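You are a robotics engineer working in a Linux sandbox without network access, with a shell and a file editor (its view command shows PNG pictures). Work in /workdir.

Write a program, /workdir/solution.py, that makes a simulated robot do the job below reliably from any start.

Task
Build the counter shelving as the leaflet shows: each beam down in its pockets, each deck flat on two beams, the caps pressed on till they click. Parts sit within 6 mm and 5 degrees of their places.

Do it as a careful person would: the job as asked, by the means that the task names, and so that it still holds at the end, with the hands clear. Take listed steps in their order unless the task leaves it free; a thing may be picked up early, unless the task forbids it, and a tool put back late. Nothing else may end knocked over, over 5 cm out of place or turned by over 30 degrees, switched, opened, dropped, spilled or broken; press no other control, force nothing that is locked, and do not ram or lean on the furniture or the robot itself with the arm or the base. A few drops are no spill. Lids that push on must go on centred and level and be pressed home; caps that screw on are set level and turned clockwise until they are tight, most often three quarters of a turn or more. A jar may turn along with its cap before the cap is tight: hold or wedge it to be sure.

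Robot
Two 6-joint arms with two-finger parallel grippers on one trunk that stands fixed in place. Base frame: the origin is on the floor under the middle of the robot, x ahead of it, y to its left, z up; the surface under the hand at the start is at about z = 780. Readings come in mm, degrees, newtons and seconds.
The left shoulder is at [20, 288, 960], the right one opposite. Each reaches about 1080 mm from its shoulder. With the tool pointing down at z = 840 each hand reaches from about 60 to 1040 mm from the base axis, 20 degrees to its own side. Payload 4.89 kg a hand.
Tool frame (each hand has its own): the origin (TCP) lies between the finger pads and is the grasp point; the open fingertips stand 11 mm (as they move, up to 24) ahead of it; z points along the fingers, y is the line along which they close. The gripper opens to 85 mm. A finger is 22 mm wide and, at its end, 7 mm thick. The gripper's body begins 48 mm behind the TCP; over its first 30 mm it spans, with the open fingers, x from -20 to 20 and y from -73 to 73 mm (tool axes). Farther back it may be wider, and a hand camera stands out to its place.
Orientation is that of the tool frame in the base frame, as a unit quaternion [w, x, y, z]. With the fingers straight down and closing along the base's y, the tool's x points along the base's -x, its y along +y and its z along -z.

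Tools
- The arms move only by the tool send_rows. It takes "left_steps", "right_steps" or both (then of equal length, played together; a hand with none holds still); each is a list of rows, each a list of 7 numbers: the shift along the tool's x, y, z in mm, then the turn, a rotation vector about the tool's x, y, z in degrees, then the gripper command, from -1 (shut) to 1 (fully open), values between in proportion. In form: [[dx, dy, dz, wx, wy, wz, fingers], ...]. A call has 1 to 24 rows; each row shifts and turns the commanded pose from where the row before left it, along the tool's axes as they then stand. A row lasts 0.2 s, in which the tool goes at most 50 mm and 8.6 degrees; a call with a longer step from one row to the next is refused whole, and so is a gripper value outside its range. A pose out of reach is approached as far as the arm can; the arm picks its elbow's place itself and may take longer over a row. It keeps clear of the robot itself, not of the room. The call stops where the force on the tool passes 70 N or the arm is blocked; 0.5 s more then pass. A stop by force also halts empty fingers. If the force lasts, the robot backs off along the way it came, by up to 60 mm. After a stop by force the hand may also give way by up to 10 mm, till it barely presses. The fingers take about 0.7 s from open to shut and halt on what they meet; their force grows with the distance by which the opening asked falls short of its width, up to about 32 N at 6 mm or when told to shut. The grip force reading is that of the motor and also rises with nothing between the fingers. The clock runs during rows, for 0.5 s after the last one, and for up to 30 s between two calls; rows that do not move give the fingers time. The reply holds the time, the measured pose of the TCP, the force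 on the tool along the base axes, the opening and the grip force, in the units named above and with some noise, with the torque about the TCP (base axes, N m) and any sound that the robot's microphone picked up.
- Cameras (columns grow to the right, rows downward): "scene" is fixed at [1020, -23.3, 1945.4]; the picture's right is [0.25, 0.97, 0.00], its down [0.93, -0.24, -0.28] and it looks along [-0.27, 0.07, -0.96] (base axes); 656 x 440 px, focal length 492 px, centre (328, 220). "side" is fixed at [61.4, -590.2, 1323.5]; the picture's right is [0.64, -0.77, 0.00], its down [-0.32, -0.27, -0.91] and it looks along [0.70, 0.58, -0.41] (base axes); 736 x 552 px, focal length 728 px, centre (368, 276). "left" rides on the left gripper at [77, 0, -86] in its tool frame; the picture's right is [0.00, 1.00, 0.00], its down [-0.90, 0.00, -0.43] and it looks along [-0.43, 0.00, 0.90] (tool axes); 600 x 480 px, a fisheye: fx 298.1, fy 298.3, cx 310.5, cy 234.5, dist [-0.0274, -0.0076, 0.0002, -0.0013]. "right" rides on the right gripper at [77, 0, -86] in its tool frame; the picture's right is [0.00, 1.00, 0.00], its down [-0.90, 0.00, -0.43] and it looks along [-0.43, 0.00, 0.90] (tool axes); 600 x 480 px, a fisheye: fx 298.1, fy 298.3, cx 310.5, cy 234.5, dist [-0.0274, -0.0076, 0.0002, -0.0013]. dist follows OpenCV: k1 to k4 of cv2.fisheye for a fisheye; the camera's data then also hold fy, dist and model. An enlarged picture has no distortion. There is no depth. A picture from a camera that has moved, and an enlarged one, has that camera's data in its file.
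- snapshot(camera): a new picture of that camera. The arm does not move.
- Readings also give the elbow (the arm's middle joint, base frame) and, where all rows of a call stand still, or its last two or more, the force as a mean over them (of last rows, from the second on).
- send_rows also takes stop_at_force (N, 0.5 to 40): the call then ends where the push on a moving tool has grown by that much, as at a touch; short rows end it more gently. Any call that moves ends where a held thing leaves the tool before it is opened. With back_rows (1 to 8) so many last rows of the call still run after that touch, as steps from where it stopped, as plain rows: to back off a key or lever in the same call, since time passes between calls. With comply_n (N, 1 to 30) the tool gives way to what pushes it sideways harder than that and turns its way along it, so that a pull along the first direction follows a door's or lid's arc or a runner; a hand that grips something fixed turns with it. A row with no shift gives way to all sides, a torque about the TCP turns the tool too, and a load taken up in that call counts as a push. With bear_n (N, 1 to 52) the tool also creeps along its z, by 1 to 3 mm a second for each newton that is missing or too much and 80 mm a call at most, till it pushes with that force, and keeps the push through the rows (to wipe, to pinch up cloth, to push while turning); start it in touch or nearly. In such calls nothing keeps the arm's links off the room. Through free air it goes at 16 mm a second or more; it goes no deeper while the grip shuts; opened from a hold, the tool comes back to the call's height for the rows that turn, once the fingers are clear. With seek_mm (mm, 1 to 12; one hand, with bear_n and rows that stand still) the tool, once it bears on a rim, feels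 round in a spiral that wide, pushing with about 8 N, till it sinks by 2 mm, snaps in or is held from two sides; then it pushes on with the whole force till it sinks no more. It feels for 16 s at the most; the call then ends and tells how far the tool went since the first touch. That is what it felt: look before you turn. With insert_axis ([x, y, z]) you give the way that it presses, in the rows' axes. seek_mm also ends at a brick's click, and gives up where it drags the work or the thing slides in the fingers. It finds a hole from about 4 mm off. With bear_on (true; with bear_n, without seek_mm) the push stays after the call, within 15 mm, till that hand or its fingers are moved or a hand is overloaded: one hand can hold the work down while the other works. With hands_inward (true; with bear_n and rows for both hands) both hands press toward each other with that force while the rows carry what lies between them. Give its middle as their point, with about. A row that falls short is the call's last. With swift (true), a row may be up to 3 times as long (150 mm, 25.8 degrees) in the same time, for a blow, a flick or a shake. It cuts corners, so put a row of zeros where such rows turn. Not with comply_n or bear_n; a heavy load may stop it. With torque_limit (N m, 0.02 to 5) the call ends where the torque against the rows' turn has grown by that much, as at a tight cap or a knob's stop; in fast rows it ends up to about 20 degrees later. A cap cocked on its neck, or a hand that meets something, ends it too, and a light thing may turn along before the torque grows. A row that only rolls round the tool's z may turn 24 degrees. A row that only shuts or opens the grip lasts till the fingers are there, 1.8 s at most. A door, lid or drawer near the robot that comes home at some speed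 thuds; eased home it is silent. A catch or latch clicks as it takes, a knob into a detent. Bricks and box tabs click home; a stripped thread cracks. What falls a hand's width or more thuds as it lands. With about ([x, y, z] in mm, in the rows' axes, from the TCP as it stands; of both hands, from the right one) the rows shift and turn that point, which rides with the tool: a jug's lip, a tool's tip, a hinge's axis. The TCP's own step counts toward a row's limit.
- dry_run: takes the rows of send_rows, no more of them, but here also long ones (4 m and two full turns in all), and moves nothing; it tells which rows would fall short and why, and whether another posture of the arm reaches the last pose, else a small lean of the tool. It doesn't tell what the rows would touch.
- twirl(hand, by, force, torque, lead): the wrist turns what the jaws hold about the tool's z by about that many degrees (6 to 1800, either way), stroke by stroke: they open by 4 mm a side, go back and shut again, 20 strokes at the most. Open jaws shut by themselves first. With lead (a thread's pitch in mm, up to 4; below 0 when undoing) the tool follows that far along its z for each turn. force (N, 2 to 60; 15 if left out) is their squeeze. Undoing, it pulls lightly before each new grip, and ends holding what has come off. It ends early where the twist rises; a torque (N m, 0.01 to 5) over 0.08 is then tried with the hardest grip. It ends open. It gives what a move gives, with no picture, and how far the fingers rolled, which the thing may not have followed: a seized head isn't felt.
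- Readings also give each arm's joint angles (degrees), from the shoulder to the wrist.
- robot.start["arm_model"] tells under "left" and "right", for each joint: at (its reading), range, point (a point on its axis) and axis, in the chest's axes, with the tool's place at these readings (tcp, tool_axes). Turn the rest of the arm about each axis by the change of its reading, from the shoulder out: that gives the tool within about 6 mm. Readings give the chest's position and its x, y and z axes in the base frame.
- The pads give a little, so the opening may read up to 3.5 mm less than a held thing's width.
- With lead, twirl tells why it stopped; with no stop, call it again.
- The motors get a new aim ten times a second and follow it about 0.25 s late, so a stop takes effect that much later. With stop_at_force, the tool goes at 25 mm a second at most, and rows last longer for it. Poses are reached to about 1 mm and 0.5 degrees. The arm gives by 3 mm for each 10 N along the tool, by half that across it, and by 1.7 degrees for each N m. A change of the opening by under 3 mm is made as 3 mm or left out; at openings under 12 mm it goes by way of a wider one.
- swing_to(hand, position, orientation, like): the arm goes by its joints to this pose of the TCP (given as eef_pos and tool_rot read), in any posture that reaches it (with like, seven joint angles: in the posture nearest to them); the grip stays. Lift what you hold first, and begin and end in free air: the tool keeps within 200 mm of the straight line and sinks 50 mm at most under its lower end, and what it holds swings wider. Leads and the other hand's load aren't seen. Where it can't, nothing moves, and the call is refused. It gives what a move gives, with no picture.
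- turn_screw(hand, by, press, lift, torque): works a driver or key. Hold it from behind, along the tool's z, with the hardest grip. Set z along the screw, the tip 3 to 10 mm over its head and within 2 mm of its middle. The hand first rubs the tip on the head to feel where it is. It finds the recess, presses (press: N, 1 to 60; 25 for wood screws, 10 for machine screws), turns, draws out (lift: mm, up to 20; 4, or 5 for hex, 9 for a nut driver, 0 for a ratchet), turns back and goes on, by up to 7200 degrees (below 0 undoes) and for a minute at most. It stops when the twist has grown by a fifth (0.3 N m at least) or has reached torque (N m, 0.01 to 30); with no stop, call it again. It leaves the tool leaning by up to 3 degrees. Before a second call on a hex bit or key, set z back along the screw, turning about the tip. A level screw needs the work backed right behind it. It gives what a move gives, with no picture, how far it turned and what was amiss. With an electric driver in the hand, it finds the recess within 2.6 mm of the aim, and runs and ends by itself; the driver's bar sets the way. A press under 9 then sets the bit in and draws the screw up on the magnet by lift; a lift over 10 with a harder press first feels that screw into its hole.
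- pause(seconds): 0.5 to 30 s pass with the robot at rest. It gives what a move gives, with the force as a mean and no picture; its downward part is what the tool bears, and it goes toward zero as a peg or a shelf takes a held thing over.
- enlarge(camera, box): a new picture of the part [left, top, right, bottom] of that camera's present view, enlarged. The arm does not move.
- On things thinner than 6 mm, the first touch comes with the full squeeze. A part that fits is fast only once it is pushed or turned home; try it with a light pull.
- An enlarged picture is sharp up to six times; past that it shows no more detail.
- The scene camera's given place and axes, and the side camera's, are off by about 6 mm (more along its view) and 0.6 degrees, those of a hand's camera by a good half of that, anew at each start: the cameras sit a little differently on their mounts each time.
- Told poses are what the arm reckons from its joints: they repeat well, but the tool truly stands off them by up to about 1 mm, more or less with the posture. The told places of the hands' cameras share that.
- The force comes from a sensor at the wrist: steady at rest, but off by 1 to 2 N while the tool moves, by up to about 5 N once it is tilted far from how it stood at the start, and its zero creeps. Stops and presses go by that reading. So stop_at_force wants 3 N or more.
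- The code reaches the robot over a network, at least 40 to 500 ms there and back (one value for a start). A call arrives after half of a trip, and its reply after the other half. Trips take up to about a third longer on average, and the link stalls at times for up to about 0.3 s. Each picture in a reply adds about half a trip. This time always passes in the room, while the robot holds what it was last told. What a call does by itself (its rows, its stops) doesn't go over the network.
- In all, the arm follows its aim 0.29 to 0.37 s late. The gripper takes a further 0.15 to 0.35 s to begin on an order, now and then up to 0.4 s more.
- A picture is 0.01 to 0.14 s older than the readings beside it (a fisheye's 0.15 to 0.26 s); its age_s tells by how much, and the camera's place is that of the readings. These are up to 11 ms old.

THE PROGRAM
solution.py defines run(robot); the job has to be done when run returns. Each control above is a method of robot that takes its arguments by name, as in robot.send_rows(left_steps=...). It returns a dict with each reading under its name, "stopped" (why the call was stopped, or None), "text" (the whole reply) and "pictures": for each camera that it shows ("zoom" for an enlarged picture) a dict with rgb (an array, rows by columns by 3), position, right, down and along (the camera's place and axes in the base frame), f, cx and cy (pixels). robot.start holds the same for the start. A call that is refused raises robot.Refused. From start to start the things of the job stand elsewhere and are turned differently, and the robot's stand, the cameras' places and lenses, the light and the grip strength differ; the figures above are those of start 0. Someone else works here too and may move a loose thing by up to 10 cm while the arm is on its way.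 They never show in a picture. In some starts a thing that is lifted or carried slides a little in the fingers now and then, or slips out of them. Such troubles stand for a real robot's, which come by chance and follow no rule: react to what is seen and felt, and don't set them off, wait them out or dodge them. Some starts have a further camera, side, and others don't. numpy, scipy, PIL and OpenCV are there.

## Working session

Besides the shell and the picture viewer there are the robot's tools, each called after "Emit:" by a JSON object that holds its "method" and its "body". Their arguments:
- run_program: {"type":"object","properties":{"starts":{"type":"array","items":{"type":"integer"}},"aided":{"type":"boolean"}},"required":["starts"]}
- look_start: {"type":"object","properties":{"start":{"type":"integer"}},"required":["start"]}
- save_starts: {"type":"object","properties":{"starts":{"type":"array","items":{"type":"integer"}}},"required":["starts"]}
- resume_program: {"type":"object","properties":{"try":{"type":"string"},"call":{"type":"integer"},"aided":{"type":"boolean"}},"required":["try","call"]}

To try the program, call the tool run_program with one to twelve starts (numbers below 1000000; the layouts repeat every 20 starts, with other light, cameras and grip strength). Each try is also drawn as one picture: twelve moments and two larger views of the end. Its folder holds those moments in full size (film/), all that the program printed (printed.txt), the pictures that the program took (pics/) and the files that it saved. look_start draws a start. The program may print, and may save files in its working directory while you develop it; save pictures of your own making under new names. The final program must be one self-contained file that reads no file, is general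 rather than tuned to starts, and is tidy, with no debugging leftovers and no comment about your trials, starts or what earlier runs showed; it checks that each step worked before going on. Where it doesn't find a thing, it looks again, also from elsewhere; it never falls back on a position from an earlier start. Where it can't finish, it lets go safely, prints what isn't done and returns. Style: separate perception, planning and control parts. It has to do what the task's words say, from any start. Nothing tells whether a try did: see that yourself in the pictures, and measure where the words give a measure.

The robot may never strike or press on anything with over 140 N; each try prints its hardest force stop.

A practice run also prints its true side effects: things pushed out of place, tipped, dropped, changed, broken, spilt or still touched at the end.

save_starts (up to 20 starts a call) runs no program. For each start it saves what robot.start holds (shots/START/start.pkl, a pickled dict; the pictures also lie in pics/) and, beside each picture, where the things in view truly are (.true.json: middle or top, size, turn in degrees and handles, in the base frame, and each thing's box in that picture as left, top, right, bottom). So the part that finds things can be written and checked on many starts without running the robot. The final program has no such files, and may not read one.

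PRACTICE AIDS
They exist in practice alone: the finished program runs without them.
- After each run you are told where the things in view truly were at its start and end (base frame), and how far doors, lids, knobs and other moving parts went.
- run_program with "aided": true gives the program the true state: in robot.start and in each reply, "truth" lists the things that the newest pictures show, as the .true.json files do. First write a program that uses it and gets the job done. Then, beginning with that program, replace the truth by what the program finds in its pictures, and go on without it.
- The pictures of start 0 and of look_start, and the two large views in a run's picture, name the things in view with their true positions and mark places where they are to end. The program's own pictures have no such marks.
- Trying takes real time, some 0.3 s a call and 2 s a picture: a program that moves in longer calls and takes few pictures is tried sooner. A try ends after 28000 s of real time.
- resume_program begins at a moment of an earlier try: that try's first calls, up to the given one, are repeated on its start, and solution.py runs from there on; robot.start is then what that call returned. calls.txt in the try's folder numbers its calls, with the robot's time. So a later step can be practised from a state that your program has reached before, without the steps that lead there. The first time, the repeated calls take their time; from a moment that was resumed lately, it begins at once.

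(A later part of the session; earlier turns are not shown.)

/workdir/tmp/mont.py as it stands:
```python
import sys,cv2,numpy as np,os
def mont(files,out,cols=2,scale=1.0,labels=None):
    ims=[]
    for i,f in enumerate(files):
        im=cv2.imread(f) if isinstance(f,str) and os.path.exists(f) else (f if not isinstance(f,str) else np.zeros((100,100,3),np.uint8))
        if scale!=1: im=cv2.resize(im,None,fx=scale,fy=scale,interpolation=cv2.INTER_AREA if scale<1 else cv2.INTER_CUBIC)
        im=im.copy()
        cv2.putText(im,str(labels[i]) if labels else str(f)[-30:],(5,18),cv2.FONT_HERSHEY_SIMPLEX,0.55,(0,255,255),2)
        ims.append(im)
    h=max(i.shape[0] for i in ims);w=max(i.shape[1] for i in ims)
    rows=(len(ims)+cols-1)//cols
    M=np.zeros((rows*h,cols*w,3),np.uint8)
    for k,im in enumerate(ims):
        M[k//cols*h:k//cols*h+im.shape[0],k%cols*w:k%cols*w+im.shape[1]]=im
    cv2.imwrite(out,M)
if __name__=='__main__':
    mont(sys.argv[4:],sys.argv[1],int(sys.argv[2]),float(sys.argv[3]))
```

Emit:
{"method": "run_program", "body": {"starts": [259,247,256,237,233,230]}}

```text
start 259: the program ran to its end; ended at 1998 s after 927 calls; force stops 0; side effects: none; picture: runs/059_start259/film.png
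truly, at the start (base frame, mm): shelving post middle [856.0, -157.0, 811.0], turned -156.0 degrees; shelving post middle [765.0, -250.0, 816.0], turned 179.0 degrees; shelving post middle [859.0, -264.0, 913.0], turned 96.0 degrees; shelving beam middle [780.0, -280.0, 799.0], turned -90.0 degrees; shelving beam middle [747.0, -280.0, 799.0], turned -90.0 degrees; shelving beam middle [715.0, -280.0, 799.0], turned -90.0 degrees; shelving beam middle [682.0, -280.0, 799.0], turned -90.0 degrees; shelving beam middle [649.0, -280.0, 799.0], turned -90.0 degrees; shelving beam middle [615.0, -280.0, 799.0], turned -90.0 degrees; shelving deck middle [657.0, 407.0, 806.0], turned 92.0 degrees; shelving deck middle [759.0, 376.0, 806.0], turned -90.0 degrees; shelving deck middle [949.0, 380.0, 805.0], turned 98.0 degrees; post cap middle [578.0, 234.0, 790.0], turned 105.0 degrees; post cap middle [697.0, 232.0, 797.0], turned -90.0 degrees; post cap middle [634.0, -132.0, 797.0], turned -90.0 degrees; post cap middle [699.0, -132.0, 797.0], turned -90.0 degrees
truly, at the end (base frame, mm): shelving post middle [698.0, -60.0, 921.0], turned 90.0 degrees; shelving post middle [617.0, 159.0, 921.0], turned 90.0 degrees; shelving post middle [618.0, -60.0, 921.0], turned 90.0 degrees; shelving post middle [697.0, 160.0, 921.0], turned 90.0 degrees; shelving beam middle [698.0, 50.0, 944.0], turned -90.0 degrees; shelving beam middle [617.0, 49.0, 944.0], turned -90.0 degrees; shelving beam middle [697.0, 51.0, 869.0], turned 90.0 degrees; shelving beam middle [697.0, 51.0, 1019.0], turned -90.0 degrees; shelving beam middle [617.0, 50.0, 869.0], turned 90.0 degrees; shelving beam middle [617.0, 51.0, 1019.0], turned -90.0 degrees; shelving deck middle [658.0, 50.0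, 967.0], turned 90.0 degrees; shelving deck middle [658.0, 49.0, 892.0], turned -90.0 degrees; shelving deck middle [658.0, 49.0, 1042.0], turned 90.0 degrees; post cap middle [618.0, -60.0, 1043.0], turned -90.0 degrees; post cap middle [617.0, 159.0, 1043.0], turned -90.0 degrees; post cap middle [698.0, -60.0, 1043.0], turned -90.0 degrees
The shelving is built.

start 247: the program ran to its end; ended at 2192 s after 866 calls; force stops 0; side effects: none; picture: runs/059_start247/film.png
truly, at the start (base frame, mm): shelving post middle [1096.0, -337.0, 787.0], turned -160.0 degrees; shelving post middle [1074.0, -169.0, 787.0], turned 128.0 degrees; shelving post middle [1010.0, 46.0, 787.0], turned 153.0 degrees; shelving post middle [872.0, -181.0, 825.0], turned -146.0 degrees; shelving beam middle [776.0, -229.0, 801.0], turned -90.0 degrees; shelving beam middle [742.0, -230.0, 799.0], turned -90.0 degrees; shelving beam middle [710.0, -230.0, 801.0], turned -90.0 degrees; shelving beam middle [575.0, -193.0, 791.0], turned 90.0 degrees; shelving beam middle [648.0, -230.0, 799.0], turned -90.0 degrees; shelving beam middle [615.0, -230.0, 799.0], turned -90.0 degrees; shelving deck middle [648.0, 425.0, 806.0], turned -90.0 degrees; shelving deck middle [767.0, 425.0, 806.0], turned -90.0 degrees; shelving deck middle [888.0, 441.0, 806.0], turned 99.0 degrees; post cap middle [574.0, 276.0, 790.0], turned 125.0 degrees; post cap middle [688.0, 308.0, 797.0], turned -76.0 degrees; post cap middle [635.0, -82.0, 797.0], turned -90.0 degrees
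truly, at the end (base frame, mm): shelving post middle [618.0, 210.0, 921.0], turned -89.0 degrees; shelving post middle [699.0, -9.0, 921.0], turned 90.0 degrees; shelving post middle [619.0, -9.0, 921.0], turned 90.0 degrees; shelving post middle [697.0, 210.0, 921.0], turned 90.0 degrees; shelving beam middle [698.0, 101.0, 1019.0], turned -90.0 degrees; shelving beam middle [618.0, 101.0, 1019.0], turned 90.0 degrees; shelving beam middle [698.0, 100.0, 944.0], turned 90.0 degrees; shelving beam middle [698.0, 102.0, 869.0], turned 91.0 degrees; shelving beam middle [618.0, 101.0, 869.0], turned -90.0 degrees; shelving beam middle [618.0, 99.0, 944.0], turned -90.0 degrees; shelving deck middle [659.0, 100.0, 1042.0], turned -90.0 degrees; shelving deck middle [658.0, 101.0, 967.0], turned -89.0 degrees; shelving deck middle [658.0, 100.0, 892.0], turned 91.0 degrees; post cap middle [618.0, -9.0, 1043.0], turned -90.0 degrees; post cap middle [697.0, 210.0, 1043.0], turned -90.0 degrees; post cap middle [699.0, -9.0, 1043.0], turned -90.0 degrees
The shelving is built.

start 256: the program ran to its end; ended at 1772 s after 852 calls; force stops 0; side effects: none; picture: runs/059_start256/film.png
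truly, at the start (base frame, mm): shelving post middle [792.0, -171.0, 807.0], turned 95.0 degrees; shelving post middle [755.0, -410.0, 802.0], turned -179.0 degrees; shelving post middle [1047.0, -170.0, 789.0], turned -126.0 degrees; shelving post middle [867.0, -590.0, 796.0], turned 44.0 degrees; shelving beam middle [830.0, -280.0, 799.0], turned -90.0 degrees; shelving beam middle [797.0, -280.0, 799.0], turned -90.0 degrees; shelving beam middle [764.0, -280.0, 799.0], turned -90.0 degrees; shelving beam middle [731.0, -280.0, 799.0], turned -90.0 degrees; shelving beam middle [698.0, -280.0, 799.0], turned -90.0 degrees; shelving beam middle [664.0, -280.0, 799.0], turned -90.0 degrees; shelving deck middle [688.0, 394.0, 806.0], turned 77.0 degrees; shelving deck middle [815.0, 375.0, 806.0], turned -90.0 degrees; shelving deck middle [994.0, 442.0, 803.0], turned -147.0 degrees; post cap middle [685.0, 232.0, 797.0], turned -90.0 degrees; post cap middle [729.0, 223.0, 797.0], turned -39.0 degrees; post cap middle [685.0, -132.0, 797.0], turned -90.0 degrees
truly, at the end (base frame, mm): shelving post middle [668.0, 160.0, 921.0], turned -91.0 degrees; shelving post middle [748.0, 159.0, 921.0], turned -90.0 degrees; shelving post middle [667.0, -60.0, 921.0], turned 90.0 degrees; shelving post middle [747.0, -60.0, 921.0], turned 90.0 degrees; shelving beam middle [747.0, 50.0, 1019.0], turned 90.0 degrees; shelving beam middle [667.0, 51.0, 944.0], turned -90.0 degrees; shelving beam middle [747.0, 49.0, 944.0], turned -90.0 degrees; shelving beam middle [747.0, 50.0, 869.0], turned -90.0 degrees; shelving beam middle [667.0, 49.0, 869.0], turned 90.0 degrees; shelving beam middle [667.0, 51.0, 1019.0], turned -90.0 degrees; shelving deck middle [708.0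, 49.0, 967.0], turned 90.0 degrees; shelving deck middle [708.0, 50.0, 892.0], turned -90.0 degrees; shelving deck middle [708.0, 49.0, 1042.0], turned -91.0 degrees; post cap middle [747.0, -60.0, 1043.0], turned -90.0 degrees; post cap middle [668.0, 160.0, 1043.0], turned -90.0 degrees; post cap middle [748.0, 159.0, 1043.0], turned -90.0 degrees
The shelving is built.

start 237: the program ran to its end; ended at 3945 s after 1666 calls; force stops 0; side effects: none; picture: runs/059_start237/film.png
truly, at the start (base frame, mm): shelving post middle [1001.0, 70.0, 789.0], turned -127.0 degrees; shelving post middle [1032.0, -134.0, 804.0], turned 160.0 degrees; shelving post middle [978.0, -21.0, 789.0], turned 80.0 degrees; shelving post middle [950.0, -175.0, 794.0], turned -89.0 degrees; shelving beam middle [780.0, -180.0, 799.0], turned -90.0 degrees; shelving beam middle [747.0, -180.0, 799.0], turned -90.0 degrees; shelving beam middle [714.0, -180.0, 799.0], turned -90.0 degrees; shelving beam middle [681.0, -180.0, 799.0], turned -90.0 degrees; shelving beam middle [573.0, -142.0, 791.0], turned -92.0 degrees; shelving beam middle [615.0, -180.0, 799.0], turned -90.0 degrees; shelving deck middle [649.0, 475.0, 806.0], turned -90.0 degrees; shelving deck middle [765.0, 475.0, 806.0], turned -90.0 degrees; shelving deck middle [922.0, 491.0, 806.0], turned 53.0 degrees; post cap middle [635.0, 332.0, 797.0], turned -90.0 degrees; post cap middle [696.0, 350.0, 797.0], turned 25.0 degrees; post cap middle [635.0, -32.0, 797.0], turned -90.0 degrees
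truly, at the end (base frame, mm): shelving post middle [618.0, 40.0, 921.0], turned 90.0 degrees; shelving post middle [698.0, 39.0, 921.0], turned 90.0 degrees; shelving post middle [619.0, 259.0, 921.0], turned 90.0 degrees; shelving post middle [699.0, 259.0, 921.0], turned 90.0 degrees; shelving beam middle [699.0, 151.0, 1019.0], turned -90.0 degrees; shelving beam middle [619.0, 149.0, 869.0], turned 90.0 degrees; shelving beam middle [619.0, 151.0, 944.0], turned -90.0 degrees; shelving beam middle [699.0, 151.0, 944.0], turned -90.0 degrees; shelving beam middle [699.0, 150.0, 869.0], turned -90.0 degrees; shelving beam middle [619.0, 150.0, 1019.0], turned -90.0 degrees; shelving deck middle [660.0, 151.0, 967.0], turned -90.0 degrees; shelving deck middle [660.0, 151.0, 892.0], turned -90.0 degrees; shelving deck middle [659.0, 150.0, 1042.0], turned 90.0 degrees; post cap middle [699.0, 259.0, 1043.0], turned -91.0 degrees; post cap middle [619.0, 259.0, 1043.0], turned 89.0 degrees; post cap middle [698.0, 40.0, 1043.0], turned -90.0 degrees
The shelving is built.

start 233: the program ran to its end; ended at 1835 s after 824 calls; force stops 0; side effects: none; picture: runs/059_start233/film.png
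truly, at the start (base frame, mm): shelving post middle [974.0, -208.0, 913.0], turned -74.0 degrees; shelving post middle [918.0, -394.0, 795.0], turned 128.0 degrees; shelving post middle [1036.0, -100.0, 789.0], turned 44.0 degrees; shelving post middle [811.0, -187.0, 816.0], turned -122.0 degrees; shelving beam middle [830.0, -280.0, 799.0], turned -90.0 degrees; shelving beam middle [797.0, -280.0, 799.0], turned -90.0 degrees; shelving beam middle [764.0, -280.0, 799.0], turned -90.0 degrees; shelving beam middle [731.0, -280.0, 799.0], turned -90.0 degrees; shelving beam middle [698.0, -280.0, 799.0], turned -90.0 degrees; shelving beam middle [665.0, -280.0, 799.0], turned -90.0 degrees; shelving deck middle [699.0, 375.0, 806.0], turned -90.0 degrees; shelving deck middle [815.0, 375.0, 806.0], turned -90.0 degrees; shelving deck middle [968.0, 359.0, 803.0], turned 166.0 degrees; post cap middle [624.0, 246.0, 790.0], turned 78.0 degrees; post cap middle [698.0, 236.0, 797.0], turned -88.0 degrees; post cap middle [680.0, -131.0, 797.0], turned -102.0 degrees
truly, at the end (base frame, mm): shelving post middle [749.0, 159.0, 921.0], turned -91.0 degrees; shelving post middle [669.0, 159.0, 921.0], turned 90.0 degrees; shelving post middle [667.0, -60.0, 921.0], turned 89.0 degrees; shelving post middle [747.0, -61.0, 921.0], turned 89.0 degrees; shelving beam middle [749.0, 49.0, 944.0], turned -90.0 degrees; shelving beam middle [668.0, 51.0, 944.0], turned -91.0 degrees; shelving beam middle [669.0, 50.0, 869.0], turned -91.0 degrees; shelving beam middle [749.0, 50.0, 1019.0], turned 89.0 degrees; shelving beam middle [748.0, 49.0, 869.0], turned -90.0 degrees; shelving beam middle [668.0, 50.0, 1019.0], turned 89.0 degrees; shelving deck middle [709.0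, 50.0, 892.0], turned -90.0 degrees; shelving deck middle [709.0, 49.0, 967.0], turned -91.0 degrees; shelving deck middle [708.0, 50.0, 1042.0], turned -90.0 degrees; post cap middle [667.0, -60.0, 1043.0], turned -90.0 degrees; post cap middle [750.0, 159.0, 1043.0], turned -90.0 degrees; post cap middle [747.0, -61.0, 1043.0], turned 89.0 degrees
The shelving is built.

start 230: the program ran to its end; ended at 1998 s after 781 calls; force stops 0; side effects: none; picture: runs/059_start230/film.png
truly, at the start (base frame, mm): shelving post middle [797.0, -368.0, 822.0], turned 25.0 degrees; shelving post middle [986.0, -267.0, 789.0], turned -116.0 degrees; shelving post middle [970.0, -479.0, 792.0], turned -159.0 degrees; shelving post middle [927.0, -105.0, 805.0], turned -53.0 degrees; shelving beam middle [781.0, -380.0, 799.0], turned -90.0 degrees; shelving beam middle [748.0, -380.0, 799.0], turned -90.0 degrees; shelving beam middle [714.0, -380.0, 799.0], turned -90.0 degrees; shelving beam middle [681.0, -380.0, 799.0], turned -90.0 degrees; shelving beam middle [648.0, -380.0, 799.0], turned -90.0 degrees; shelving beam middle [615.0, -380.0, 799.0], turned -90.0 degrees; shelving deck middle [653.0, 336.0, 806.0], turned -104.0 degrees; shelving deck middle [786.0, 344.0, 803.0], turned 91.0 degrees; shelving deck middle [913.0, 319.0, 806.0], turned 88.0 degrees; post cap middle [788.0, 211.0, 797.0], turned -42.0 degrees; post cap middle [574.0, 139.0, 790.0], turned -64.0 degrees; post cap middle [635.0, -232.0, 797.0], turned -90.0 degrees
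truly, at the end (base frame, mm): shelving post middle [736.0, 69.0, 799.0], turned 0.0 degrees; shelving post middle [699.0, -160.0, 921.0], turned 90.0 degrees; shelving post middle [698.0, 60.0, 921.0], turned -90.0 degrees; shelving post middle [618.0, 60.0, 921.0], turned 90.0 degrees; shelving beam middle [921.0, -481.0, 799.0], turned -150.0 degrees; shelving beam middle [747.0, -380.0, 799.0], turned -90.0 degrees; shelving beam middle [714.0, -380.0, 799.0], turned -90.0 degrees; shelving beam middle [681.0, -380.0, 799.0], turned -90.0 degrees; shelving beam middle [649.0, -380.0, 799.0], turned -90.0 degrees; shelving beam middle [615.0, -380.0, 799.0], turned -90.0 degrees; shelving deck middle [653.0, 336.0, 806.0], turned -104.0 degrees; shelving deck middle [786.0, 344.0, 803.0], turned 91.0 degrees; shelving deck middle [913.0, 319.0, 806.0], turned 88.0 degrees; post cap middle [788.0, 211.0, 797.0], turned -42.0 degrees; post cap middle [574.0, 139.0, 790.0], turned -64.0 degrees; post cap middle [635.0, -232.0, 797.0], turned -90.0 degrees
Not done: front right post, rear beam of level 1, front beam of level 1, deck of level 1, rear beam of level 2, front beam of level 2, deck of level 2, rear beam of level 3, front beam of level 3, deck of level 3, rear left cap, rear right cap, front left cap, front right cap
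```

```bash
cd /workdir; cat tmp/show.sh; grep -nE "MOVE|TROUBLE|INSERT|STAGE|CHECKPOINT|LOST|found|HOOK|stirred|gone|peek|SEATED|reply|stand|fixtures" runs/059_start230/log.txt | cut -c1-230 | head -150
```

```text
#!/bin/bash
# usage: show.sh RUN [more grep -v patterns]
d=$(ls -d /workdir/runs/$1* | tail -1); shift
grep -v -e '  post' -e lifted -e ' shelving [0n]' -e approach "$@" $d/log.txt | cut -c1-150
1:c36 p16 t65 found post 4
2:c36 p16 t65 found beam 5
3:c36 p16 t65 found deck 3
4:c36 p16 t65 found cap 4
5:c36 p16 t65 CHECKPOINT built 0 real 119 cpu 28 MB 639
7:c42 p18 t111 MOVE Pick post [970.7 -478.6 792.2 14.2 -112.6 -114.1] right 6.15 [-0.00 16.6 -6.79 90.7 90.7 -52.4]
11:c50 p19 t131    reply [stopped in row 9 (right hand): the held thing left the tool; the commanded pose is now the measured one] []
12:c53 p19 t138 LOST [974.8 -483.8 848.3]
13:c59 p22 t149 found post [[[972.7 -477.3 792.4] 0.75]]
14:c59 p22 t149 found beam [[[782.6 -377.9 801.3] 0.56]]
15:c59 p22 t149 TROUBLE a part has slipped out of the right hand
16:c59 p22 t149 CHECKPOINT built 0 real 199 cpu 36 MB 639
17:c59 p22 t149 stirred [970.7 -478.6]
19:c69 p27 t172 MOVE Pick post [972.3 -477.7 792.4 16.6 -112.1 -114.1] right 6.15 [-0.00 16.6 -6.79 90.7 -90.7 52.4]
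25:c77 p29 t190 INSERT rear left post 0.00
29:c82 p31 t206 TROUBLE the shelving isn't where it was
30:c98 p38 t238 fixtures [0.79 -0.39 -0.51 0.00 0.00 0.17] [0.05 -0.59 -1.14 0.00 -0.00 0.10]
31:c98 p38 t238 INSERT front left post 14.0
35:c104 p40 t252 TROUBLE the shelving isn't where it was
36:c120 p47 t284 fixtures [-0.46 -0.14 -0.66 0.00 -0.00 -0.03] [-0.15 -0.02 0.06 0.00 -0.00 -0.09]
37:c120 p47 t284 STAGE [740.0 -525.6 793.0 69.3 69.3 69.3]
40:c130 p48 t315 CHECKPOINT built 0 real 400 cpu 46 MB 639
42:c135 p50 t324 MOVE Pick post [739.9 -526.5 787.3 68.8 69.4 68.9] right 7.80 [0.00 21.6 2.21 90.7 90.7 -52.4]
48:c144 p52 t344 INSERT rear left post 0.00
49:c145 p52 t347    reply [stopped in row 7 (right hand): the held thing left the tool; the commanded pose is now the measured one] []
50:c145 p52 t347 LOST [807.6 -369.7 994.4]
51:c151 p55 t359 found post [[[776.8 -452.6 821.3] 0.47]]
52:c151 p55 t359 TROUBLE a part has slipped out of the right hand
53:c151 p55 t359 CHECKPOINT built 0 real 449 cpu 54 MB 639
56:c155 p57 t379 MOVE Pick post [828.3 -435.2 827.2 -89.1 -28.7 19.0] right 53.4 [0.00 -21.6 59.2 -90.7 -90.7 -52.4]
62:c163 p59 t399 INSERT rear left post 0.00
79:c182 p68 t432    reply [heard: thud, thud] [heard]
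82:c185 p70 t435 SEATED rear left post 0.18 24.9 [0.10 0.34 -4.30 -0.08 1.11 -0.02]
84:c192 p73 t448 SEATED rear left post 0.19 40.6 [-0.13 1.45 -0.34 0.90 0.61 -0.21]
85:c192 p73 t448 found post [[[735.3 -5.85 798.5] 0.70]]
86:c192 p73 t448 TROUBLE the rear left post isn't in its place
87:c192 p73 t448 CHECKPOINT built 0 real 576 cpu 79 MB 639
88:c192 p73 t448 stirred [776.8 -452.6]
89:c198 p76 t462 gone post [776.8 -452.6 821.3] 0.24
90:c198 p76 t462 found post [[[782.8 -504.1 791.6] 0.76]]
91:c198 p76 t462 stirred [672.1 61.4]
93:c210 p81 t492 MOVE Pick post [783.5 -504.6 792.5 75.0 67.0 84.4] right 16.5 [-0.00 21.4 -21.7 80.2 80.2 -61.5]
99:c218 p83 t508 INSERT rear left post 0.00
111:c234 p90 t536 SEATED rear left post 0.76 32.7 [-0.16 -0.07 -0.01 -0.06 0.02 -0.01]
112:c234 p90 t536 CHECKPOINT built 1 real 680 cpu 87 MB 639
114:c241 p92 t564 MOVE Pick post [986.7 -266.7 790.8 53.0 -87.2 -87.0] right 84.2 [5.03 18.8 -10.0 80.2 61.5 -80.2]
120:c251 p94 t591 INSERT rear right post 20.0
138:c271 p103 t625 SEATED rear right post 0.80 183.1 [0.17 -0.77 0.02 -0.19 0.01 0.07]
139:c271 p103 t625 CHECKPOINT built 2 real 799 cpu 96 MB 639
141:c280 p105 t674 MOVE Drag post [927.0 -104.4 805.1 -39.8 -81.5 -43.1] right 90.6 [950.3 -196.1 805.1 -50.1 -77.5 -53.8] True [988.0 -204.6 835.6]
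148:c298 p108 t728 stand 0.88 148.1 [752.0 -40.7 784.7 0.04 0.34 -1.31] [1.27 1.16 -0.37]
151:c303 p110 t743 CHECKPOINT built 2 real 940 cpu 134 MB 639
152:c303 p110 t743 MOVE Drag post [934.8 -99.4 805.5 -45.8 -79.0 -47.9] right 90.4 [963.2 -253.1 805.5 -57.5 -73.6 -59.9] True [980.9 -204.7 835.8]
159:c321 p113 t798 stand 0.90 147.7 [751.9 -40.9 784.7 -0.01 0.28 -1.31] [1.18 0.94 -0.42]
162:c325 p115 t807 CHECKPOINT built 2 real 1025 cpu 149 MB 639
163:c325 p115 t807 MOVE Drag post [938.8 -95.0 803.7 -40.0 -81.3 -46.3] right 90.4 [973.0 -259.2 803.7 -54.6 -75.5 -61.2] True [1002.6 -193.5 835.2]
170:c342 p118 t850 stand 0.90 153.4 [752.0 -40.9 784.5 -0.01 0.40 -1.29] [1.25 0.97 -0.60]
173:c347 p120 t864 CHECKPOINT built 2 real 1101 cpu 166 MB 639
174:c347 p120 t864 MOVE Drag post [944.8 -92.7 805.4 -47.2 -78.4 -49.2] right 90.4 [967.5 -249.2 805.4 -58.1 -73.3 -60.4] True [980.1 -184.9 836.4]
181:c366 p123 t918 stand 0.87 154.2 [752.3 -40.7 784.8 0.01 0.35 -1.33] [1.50 1.17 -0.30]
184:c371 p125 t932 CHECKPOINT built 2 real 1180 cpu 183 MB 639
185:c371 p125 t932 MOVE Pick post [950.0 -85.2 799.2 -93.2 13.0 62.1] right 69.7 [-23.8 -0.00 -67.3 0.00 60.0 0.00]
188:c378 p126 t951 TROUBLE the fingers met something on the way to a post
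189:c378 p126 t951 CHECKPOINT built 2 real 1200 cpu 186 MB 639
190:c378 p126 t951 stirred [950.0 -85.2]
191:c387 p129 t980 found post [[[751.6 64.9 828.8] 0.52]]
194:c393 p131 t1006 MOVE Pick post [950.1 -85.3 800.1 -93.2 11.8 62.2] right 77.3 [-22.6 -0.00 -71.4 73.2 0.00 164.4]
197:c400 p132 t1024 TROUBLE the fingers met something on the way to a post
198:c400 p132 t1024 CHECKPOINT built 2 real 1272 cpu 197 MB 639
199:c400 p132 t1024 stirred [950.1 -85.3]
200:c408 p135 t1047 gone post [949.4 -86.3 799.3] 0.25
201:c408 p135 t1047 found post [[[942.4 -71.2 804.1] 0.58]]
203:c414 p137 t1088 MOVE Drag post [945.3 -72.3 805.7 -37.3 -82.1 -39.6] right 90.3 [950.3 -235.1 805.7 -60.9 -71.9 -64.0] True [1015.4 -169.1 836.1]
210:c432 p140 t1141 stand 0.90 118.2 [752.7 -41.1 785.0 0.09 0.16 -1.27] [1.89 0.75 -0.12]
213:c437 p142 t1156 CHECKPOINT built 2 real 1435 cpu 242 MB 639
214:c437 p142 t1156 MOVE Pick post [963.6 -60.0 796.5 -24.4 -95.4 -75.5] right 62.9 [22.6 0.00 -71.4 0.00 -48.0 -0.00]
217:c446 p143 t1181 TROUBLE the fingers met something on the way to a post
218:c446 p143 t1181 CHECKPOINT built 2 real 1459 cpu 245 MB 639
219:c446 p143 t1181 stirred [963.6 -60.0]
220:c453 p146 t1202 found post []
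222:c461 p148 t1229 CHECKPOINT built 2 real 1519 cpu 263 MB 639
223:c461 p148 t1229 MOVE Drag post [958.3 -53.9 804.7 -84.9 61.9 95.2] right 90.3 [952.0 -244.9 804.7 -65.1 74.4 77.2] True [999.8 -162.3 837.4]
230:c479 p151 t1287 stand 0.86 114.4 [752.4 -40.8 784.4 0.14 0.42 -1.33] [1.65 1.07 -0.72]
233:c485 p153 t1304 CHECKPOINT built 2 real 1592 cpu 277 MB 639
234:c485 p153 t1304 MOVE Drag post [927.3 -76.2 789.1 53.8 -98.4 -106.9] right 90.8 [1001.3 -229.0 789.1 40.3 -111.9 -117.6] True [1006.1 -165.1 820.7]
249:c512 p156 t1370 stand 0.86 174.5 [752.8 -41.0 785.8 -0.11 0.27 -1.36] [1.99 0.89 0.74]
251:c516 p158 t1377 CHECKPOINT built 2 real 1688 cpu 291 MB 639
252:c516 p158 t1377 HOOK PICK [70.9 -0.00 38.2 178.5 0.00 23.5]
254:c520 p160 t1415 MOVE Pick beam [780.0 -379.4 800.4 2.65 2.53 90.1] right 18.9 [-78.3 -0.00 18.5 178.5 0.00 23.5]
260:c528 p162 t1429 MOVE Drag post [995.1 -230.6 788.6 -87.2 -23.0 27.2] right 0.00 [970.0 -245.6 788.6 -88.8 -10.9 14.9] False [1068.9 -409.5 935.9]
262:c540 p164 t1460 stand 0.87 92.6 [752.5 -41.5 784.4 -0.08 0.39 -1.29] [1.71 0.41 -0.69]
265:c545 p167 t1469 MOVE Drag post [971.8 -244.1 789.3 -89.3 -8.75 12.7] right 0.00 [956.1 -240.3 789.3 -89.5 -2.90 6.79] False [940.9 -297.3 937.9]
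268:c559 p170 t1501 stand 0.84 136.4 [752.7 -40.7 783.9 -0.04 0.38 -1.29] [1.92 1.15 -1.20]
271:c566 p173 t1516 MOVE Drag post [959.4 -246.9 790.1 1.06 -122.8 -123.1] right 0.00 [949.8 -222.0 790.1 -3.90 -124.8 -125.5] False [963.5 -426.3 933.8]
273:c579 p175 t1550 stand 0.85 112.6 [752.1 -41.5 784.2 0.06 0.61 -1.27] [1.37 0.43 -0.92]
276:c584 p178 t1560 MOVE Drag post [958.1 -232.4 788.5 -1.99 -123.0 -123.5] right 0.00 [951.3 -235.5 788.5 -6.24 -124.7 -125.5] False [930.8 -347.2 956.6]
279:c598 p181 t1592 stand 0.84 116.4 [752.9 -40.6 783.6 -0.03 0.32 -1.31] [2.15 1.25 -1.48]
283:c604 p184 t1606 STAGE [920.0 -480.6 791.0 0.00 0.00 30.0]
286:c610 p185 t1625 CHECKPOINT built 2 real 2032 cpu 389 MB 639
287:c610 p185 t1625 MOVE Pick post [964.2 -235.5 787.3 6.20 124.4 124.0] right 42.4 [-0.00 21.4 -34.3 58.1 58.1 -75.7]
293:c620 p187 t1648 INSERT front left post 14.0
312:c636 p194 t1679 SEATED front left post 0.76 157.3 [0.21 0.07 -0.12 -0.13 0.03 0.00]
313:c636 p194 t1679 CHECKPOINT built 3 real 2084 cpu 392 MB 639
315:c644 p196 t1708 CHECKPOINT built 3 real 2104 cpu 396 MB 639
316:c644 p196 t1708 HOOK PICK None
317:c677 p211 t1779 CHECKPOINT built 3 real 2157 cpu 403 MB 639
318:c677 p211 t1779 HOOK PICK None
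319:c711 p226 t1849 CHECKPOINT built 3 real 2211 cpu 409 MB 639
320:c711 p226 t1849 HOOK PICK None
321:c745 p241 t1920 CHECKPOINT built 3 real 2264 cpu 415 MB 639
322:c745 p241 t1920 HOOK PICK None
323:c779 p256 t1991 CHECKPOINT built 3 real 2319 cpu 422 MB 639
```

View /workdir/runs/059_start230/film.png

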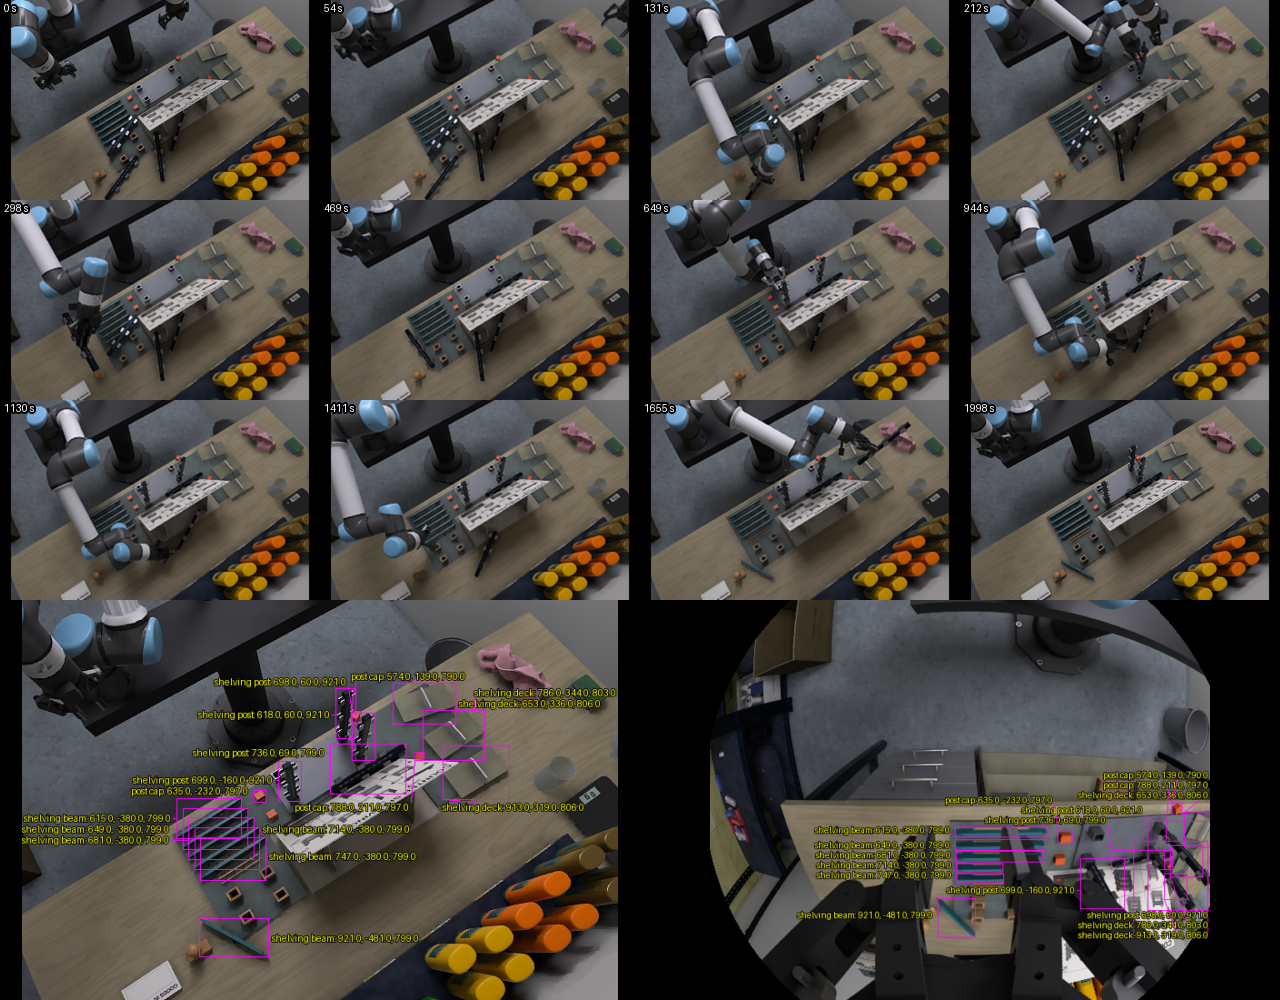

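```bash
cd /workdir; sed -n 17,110p runs/059_start230/log.txt | cut -c1-200; sed -n 313,323p runs/059_start230/log.txt | cut -c1-200
```

```text
c59 p22 t149 stirred [970.7 -478.6]
c69 p27 t172 inspect post [972.7 -477.6 792.6] [0.72 0.73 0.70 0.36 0.48] [[0.43 0.69] [0.40 1.40] [0.40 1.34] [75.7 1.76] [76.2 4.60]]
c69 p27 t172 MOVE Pick post [972.3 -477.7 792.4 16.6 -112.1 -114.1] right 6.15 [-0.00 16.6 -6.79 90.7 -90.7 52.4]
c72 p28 t180 glance 0.78 137.4 [0.20 -1.21 -0.42] 0.20
c74 p28 t184 approach None [-0.06 -0.03 0.19 -0.08 -0.11 0.13] [0.80 -0.20 0.30]
c75 p28 t186 shut 19.9 20 [1.10 -0.30 0.20] 38.7
c76 p28 t190 lifted 19.9 [0.60 -0.50 -2.10]
c77 p29 t190 load 1 False 0.74 63.5 [-0.32 -0.13 -0.45 0.08 0.25 -0.03]
c77 p29 t190 INSERT rear left post 0.00
c80 p29 t206 watched True [0.89 255.1 135.1]
c82 p31 t206 shelving 0.26 19.5 [-1.31 1.00 -0.20 0.00 0.00 0.18]
c82 p31 t206 shelving 0.41 80.4 [-0.38 0.54 0.09 0.01 0.00 -0.04]
c82 p31 t206 TROUBLE the shelving isn't where it was
c98 p38 t238 fixtures [0.79 -0.39 -0.51 0.00 0.00 0.17] [0.05 -0.59 -1.14 0.00 -0.00 0.10]
c98 p38 t238 INSERT front left post 14.0
c102 p38 t252 watched True [1.39 254.2 133.6]
c104 p40 t252 shelving 0.34 41.1 [-0.89 1.14 -0.13 -0.00 -0.01 0.15]
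c104 p40 t252 shelving 0.41 74.5 [-0.81 0.38 0.57 -0.02 -0.01 -0.20]
c104 p40 t252 TROUBLE the shelving isn't where it was
c120 p47 t284 fixtures [-0.46 -0.14 -0.66 0.00 -0.00 -0.03] [-0.15 -0.02 0.06 0.00 -0.00 -0.09]
c120 p47 t284 STAGE [740.0 -525.6 793.0 69.3 69.3 69.3]
c126 p48 t306 load 1 False 0.74 63.4 [0.65 -0.20 0.88 -0.16 -0.35 0.00]
c128 p48 t311 put down -3.68
c130 p48 t315 CHECKPOINT built 0 real 400 cpu 46 MB 639
c135 p50 t324 inspect post [739.6 -526.2 789.3] [0.72 0.71 0.69 0.26 0.45] [[2.05 0.73] [2.11 1.11] [2.10 178.8] [75.4 0.53] [75.5 0.95]]
c135 p50 t324 MOVE Pick post [739.9 -526.5 787.3 68.8 69.4 68.9] right 7.80 [0.00 21.6 2.21 90.7 90.7 -52.4]
c139 p51 t334 glance 0.82 122.1 [1.06 0.09 -0.42] 0.08
c141 p51 t339 approach None [-1.03 0.11 0.10 -0.13 0.20 0.12] [0.40 0.30 0.90]
c142 p51 t340 shut 19.9 20 [1.50 0.20 0.20] 38.9
c143 p51 t344 lifted 19.9 [0.50 0.50 -2.70]
c144 p52 t344 load 1 False 0.89 72.7 [-0.04 0.40 -0.02 -0.43 0.01 0.03]
c144 p52 t344 INSERT rear left post 0.00
c145 p52 t347    reply [stopped in row 7 (right hand): the held thing left the tool; the commanded pose is now the measured one] []
c145 p52 t347 LOST [807.6 -369.7 994.4]
c151 p55 t359 found post [[[776.8 -452.6 821.3] 0.47]]
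c151 p55 t359 TROUBLE a part has slipped out of the right hand
c151 p55 t359 CHECKPOINT built 0 real 449 cpu 54 MB 639
c155 p57 t379 inspect post [796.7 -367.2 822.2] [0.24 0.29 0.30 0.44 0.07] [[1.46 0.69] [3.12 3.67] [37.9 176.6] [75.1 8.14] [74.7 16.0]]
c155 p57 t379   wider 0.43 [792.5 -369.1 822.3]
c155 p57 t379 MOVE Pick post [828.3 -435.2 827.2 -89.1 -28.7 19.0] right 53.4 [0.00 -21.6 59.2 -90.7 -90.7 -52.4]
c158 p58 t389 glance 0.56 85.4 [-0.57 -1.22 0.20] 0.56
c160 p58 t394 approach None [0.04 0.31 -0.68 -0.19 0.10 0.08] [0.30 -0.40 -0.80]
c161 p58 t395 shut 19.9 20 [-0.10 -1.60 0.30] 39.4
c162 p58 t399 lifted 19.9 [0.60 -0.50 -2.70]
c163 p59 t399 load 1 False 0.69 103.0 [0.87 0.90 2.91 0.35 0.19 -0.23]
c163 p59 t399 INSERT rear left post 0.00
c166 p59 t414 watched True [0.44 281.9 77.6]
c168 p61 t414 shelving 0.43 82.5 [-0.45 0.31 0.45 -0.02 0.01 -0.00]
c168 p61 t414 load 2 True 0.60 125.9 [-1.83 -1.04 -5.99 -5.93 0.06 -0.04]
c168 p61 t414 align [-0.08 -1.85 6.17] 6.00 True
c171 p63 t417 shelving 0.40 76.7 [-0.40 0.19 0.38 -0.02 0.00 -0.00]
c171 p63 t417 load 2 True 0.62 129.5 [0.25 0.01 -1.97 -0.01 0.01 0.12]
c171 p63 t417 align [1.20 -0.06 2.18] 0.44 True
c176 p66 t422 shelving 0.71 48.0 [0.09 1.21 -0.14 -0.01 -0.01 0.04]
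c176 p66 t422 shelving 0.44 77.5 [-0.41 -0.63 0.77 -0.01 0.01 -0.06]
c176 p66 t422 load 3 True 0.61 168.9 [0.15 -0.23 0.15 -0.03 -0.07 0.18]
c176 p66 t422 align [0.12 2.03 -1.29] 0.21 True
c178 p66 t429 descend 6 False [-0.27 0.30 -6.55] [-1.70 -0.30 -2.10] [0.06 -0.14 0.06]
c180 p68 t429 shelving 0.44 32.5 [-0.30 0.14 -0.21 0.01 0.00 0.06]
c180 p68 t429 shelving 0.43 76.6 [-0.10 -0.74 1.05 -0.00 0.01 -0.10]
c180 p68 t429 load 2 True 0.71 143.7 [0.07 -0.04 1.75 0.04 0.08 0.12]
c180 p68 t429   then -4.61
c182 p68 t432    reply [heard: thud, thud] [heard]
c185 p70 t435 shelving 0.55 53.8 [-0.03 -0.18 0.11 -0.00 -0.00 -0.05]
c185 p70 t435 shelving 0.39 81.6 [-0.38 -1.58 1.09 0.16 -0.03 -0.10]
c185 p70 t435 SEATED rear left post 0.18 24.9 [0.10 0.34 -4.30 -0.08 1.11 -0.02]
c192 p73 t448 shelving 0.67 78.8 [-0.27 -0.07 0.48 0.02 -0.02 0.03]
c192 p73 t448 SEATED rear left post 0.19 40.6 [-0.13 1.45 -0.34 0.90 0.61 -0.21]
c192 p73 t448 found post [[[735.3 -5.85 798.5] 0.70]]
c192 p73 t448 TROUBLE the rear left post isn't in its place
c192 p73 t448 CHECKPOINT built 0 real 576 cpu 79 MB 639
c192 p73 t448 stirred [776.8 -452.6]
c198 p76 t462 gone post [776.8 -452.6 821.3] 0.24
c198 p76 t462 found post [[[782.8 -504.1 791.6] 0.76]]
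c198 p76 t462 stirred [672.1 61.4]
c210 p81 t492 inspect post [782.8 -504.1 791.6] [0.78 0.77 0.75 0.37 0.51] [[1.27 1.86] [1.29 2.49] [1.29 2.46] [74.8 2.39] [76.3 2.18]]
c210 p81 t492 MOVE Pick post [783.5 -504.6 792.5 75.0 67.0 84.4] right 16.5 [-0.00 21.4 -21.7 80.2 80.2 -61.5]
c213 p82 t498 glance 0.75 113.1 [0.21 -0.00 -0.48] 0.13
c215 p82 t503 approach None [-0.30 -0.34 0.74 -0.11 -0.44 0.04] [1.00 0.20 -0.20]
c216 p82 t504 shut 19.9 20 [0.20 0.20 -0.30] 39.3
c217 p82 t508 lifted 19.9 [0.80 0.20 -2.40]
c218 p83 t508 load 1 False 0.87 64.1 [0.18 0.45 -0.47 0.21 -0.13 -0.02]
c218 p83 t508 INSERT rear left post 0.00
c221 p83 t522 watched True [0.97 282.6 77.8]
c223 p85 t522 shelving 0.39 68.9 [-0.04 -0.60 0.30 -0.01 0.02 -0.12]
c223 p85 t522 load 2 True 0.83 138.7 [0.47 -0.41 -0.52 0.22 -0.07 -0.10]
c223 p85 t522 align [0.35 -1.03 0.92] 0.50 False
c228 p88 t526 shelving 0.55 47.4 [1.09 -0.33 1.03 0.03 -0.02 0.06]
c228 p88 t526 shelving 0.36 58.6 [-0.85 0.44 -0.04 -0.01 0.01 -0.11]
c228 p88 t526 load 3 True 0.81 159.5 [-0.53 -0.92 -0.13 0.13 0.07 -0.07]
c228 p88 t526 align [-0.10 0.27 1.12] 0.26 False
c230 p88 t533 descend 6 True [-0.12 -0.12 0.78] [-2.10 0.50 -0.40] [0.03 -0.25 -0.04]
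c234 p90 t536 shelving 0.71 43.5 [-0.60 0.24 0.21 0.03 0.03 -0.13]
c234 p90 t536 shelving 0.44 69.2 [-0.40 -0.62 -0.05 0.09 -0.04 -0.03]
c636 p194 t1679 CHECKPOINT built 3 real 2084 cpu 392 MB 639
c644 p196 t1708 inspect post [736.1 -6.18 799.2] [0.48 0.46 0.51 0.56 0.21] [[1.09 0.84] [1.45 2.13] [36.7 180.0] [75.8 2.28] [75.8 5.87]]
c644 p196 t1708 CHECKPOINT built 3 real 2104 cpu 396 MB 639
c644 p196 t1708 HOOK PICK None
c677 p211 t1779 CHECKPOINT built 3 real 2157 cpu 403 MB 639
c677 p211 t1779 HOOK PICK None
c711 p226 t1849 CHECKPOINT built 3 real 2211 cpu 409 MB 639
c711 p226 t1849 HOOK PICK None
c745 p241 t1920 CHECKPOINT built 3 real 2264 cpu 415 MB 639
c745 p241 t1920 HOOK PICK None
c779 p256 t1991 CHECKPOINT built 3 real 2319 cpu 422 MB 639
```

```bash
cd /workdir; cat tmp/pp.py; python3 tmp/pp.py 059_start230 tmp/m.png 3 0.6 31 40 60 61 62 63 64 65 66 67 68 69; cat tmp/replay.py
```

```text
# usage: pp.py RUN out cols scale n1 n2 ...   (montage of the program's n-th pictures; a-b ranges)
import sys,glob,os
sys.path.insert(0,'/workdir/tmp')
from mont import mont
run,out,cols,scale=sys.argv[1:5]
fs=sorted(glob.glob(f'/workdir/runs/{run}/pics/*_zoom.png'),key=lambda f:int(os.path.basename(f).split('_')[0]))
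ns=[]
for a in sys.argv[5:]:
    ns+=list(range(int(a.split('-')[0]),int(a.split('-')[-1])+1))
mont([fs[n-1] for n in ns],out,int(cols),float(scale),[f'p{n}' for n in ns])
from plan0 import *
import lib
def state(run,call):
    cs=sorted(int(f.split('_c')[-1][:-4]) for f in glob.glob(f'/workdir/runs/{run}/state_c*.pkl'))
    c=max(x for x in cs if x<=call)
    f=f'/workdir/runs/{run}/state_c{c}.pkl'
    sc=restore(None,f)
    d='/workdir/shots/'+run.split('start')[1]+'/pics/000_'; d=d if os.path.exists(d+'left.json') else f'/workdir/runs/{run}/pics/000_'
    if not os.path.exists(d+'left.json'): d=sorted(glob.glob('/workdir/runs/*_'+run.split('_')[1]+'/pics/000_left.json'))[-1][:-9]
    cams={n:Camera(pic(d+n+'.png')) for n in('right','left')}
    for n,(c,t) in pickle.load(open(f,'rb'))['cams'].items():
        if n in cams: cams[n].correction,cams[n].table_tone=c,t
    return sc,cams
def views_of(run,cams,ns):
    fs=sorted(glob.glob(f'/workdir/runs/{run}/pics/*_zoom.png'),key=lambda f:int(os.path.basename(f).split('_')[0]))
    out=[]
    for n in ns:
        name,opening,Ts,ws,*more=pickle.load(open(f'/workdir/runs/{run}/v{n:03d}.pkl','rb'))
        v=View(pic(fs[n-1]),cams[name],[Thing(hand_shape(max(round(w),0)),T) for T,w in zip(Ts,ws)],opening); v.more=more[0] if more else None
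        out.append(v)
    return out
def scene_at(run,call,view):
    sc=state(run,call)[0]; d=view.more
    th=[t and Thing(SHAPES[t[0]],t[1]) for t in d['things']]
    s=Scene(*th[:3]); s.loose=th[3:]; s.clutter=sc.clutter
    s.built={Slot(SHAPES[k],i,j,l):Thing(SHAPES[k],T) for (k,i,j,l),T in d['built']}
    return s,[Thing(SHAPES[k],T) for k,T in d['held']]
```

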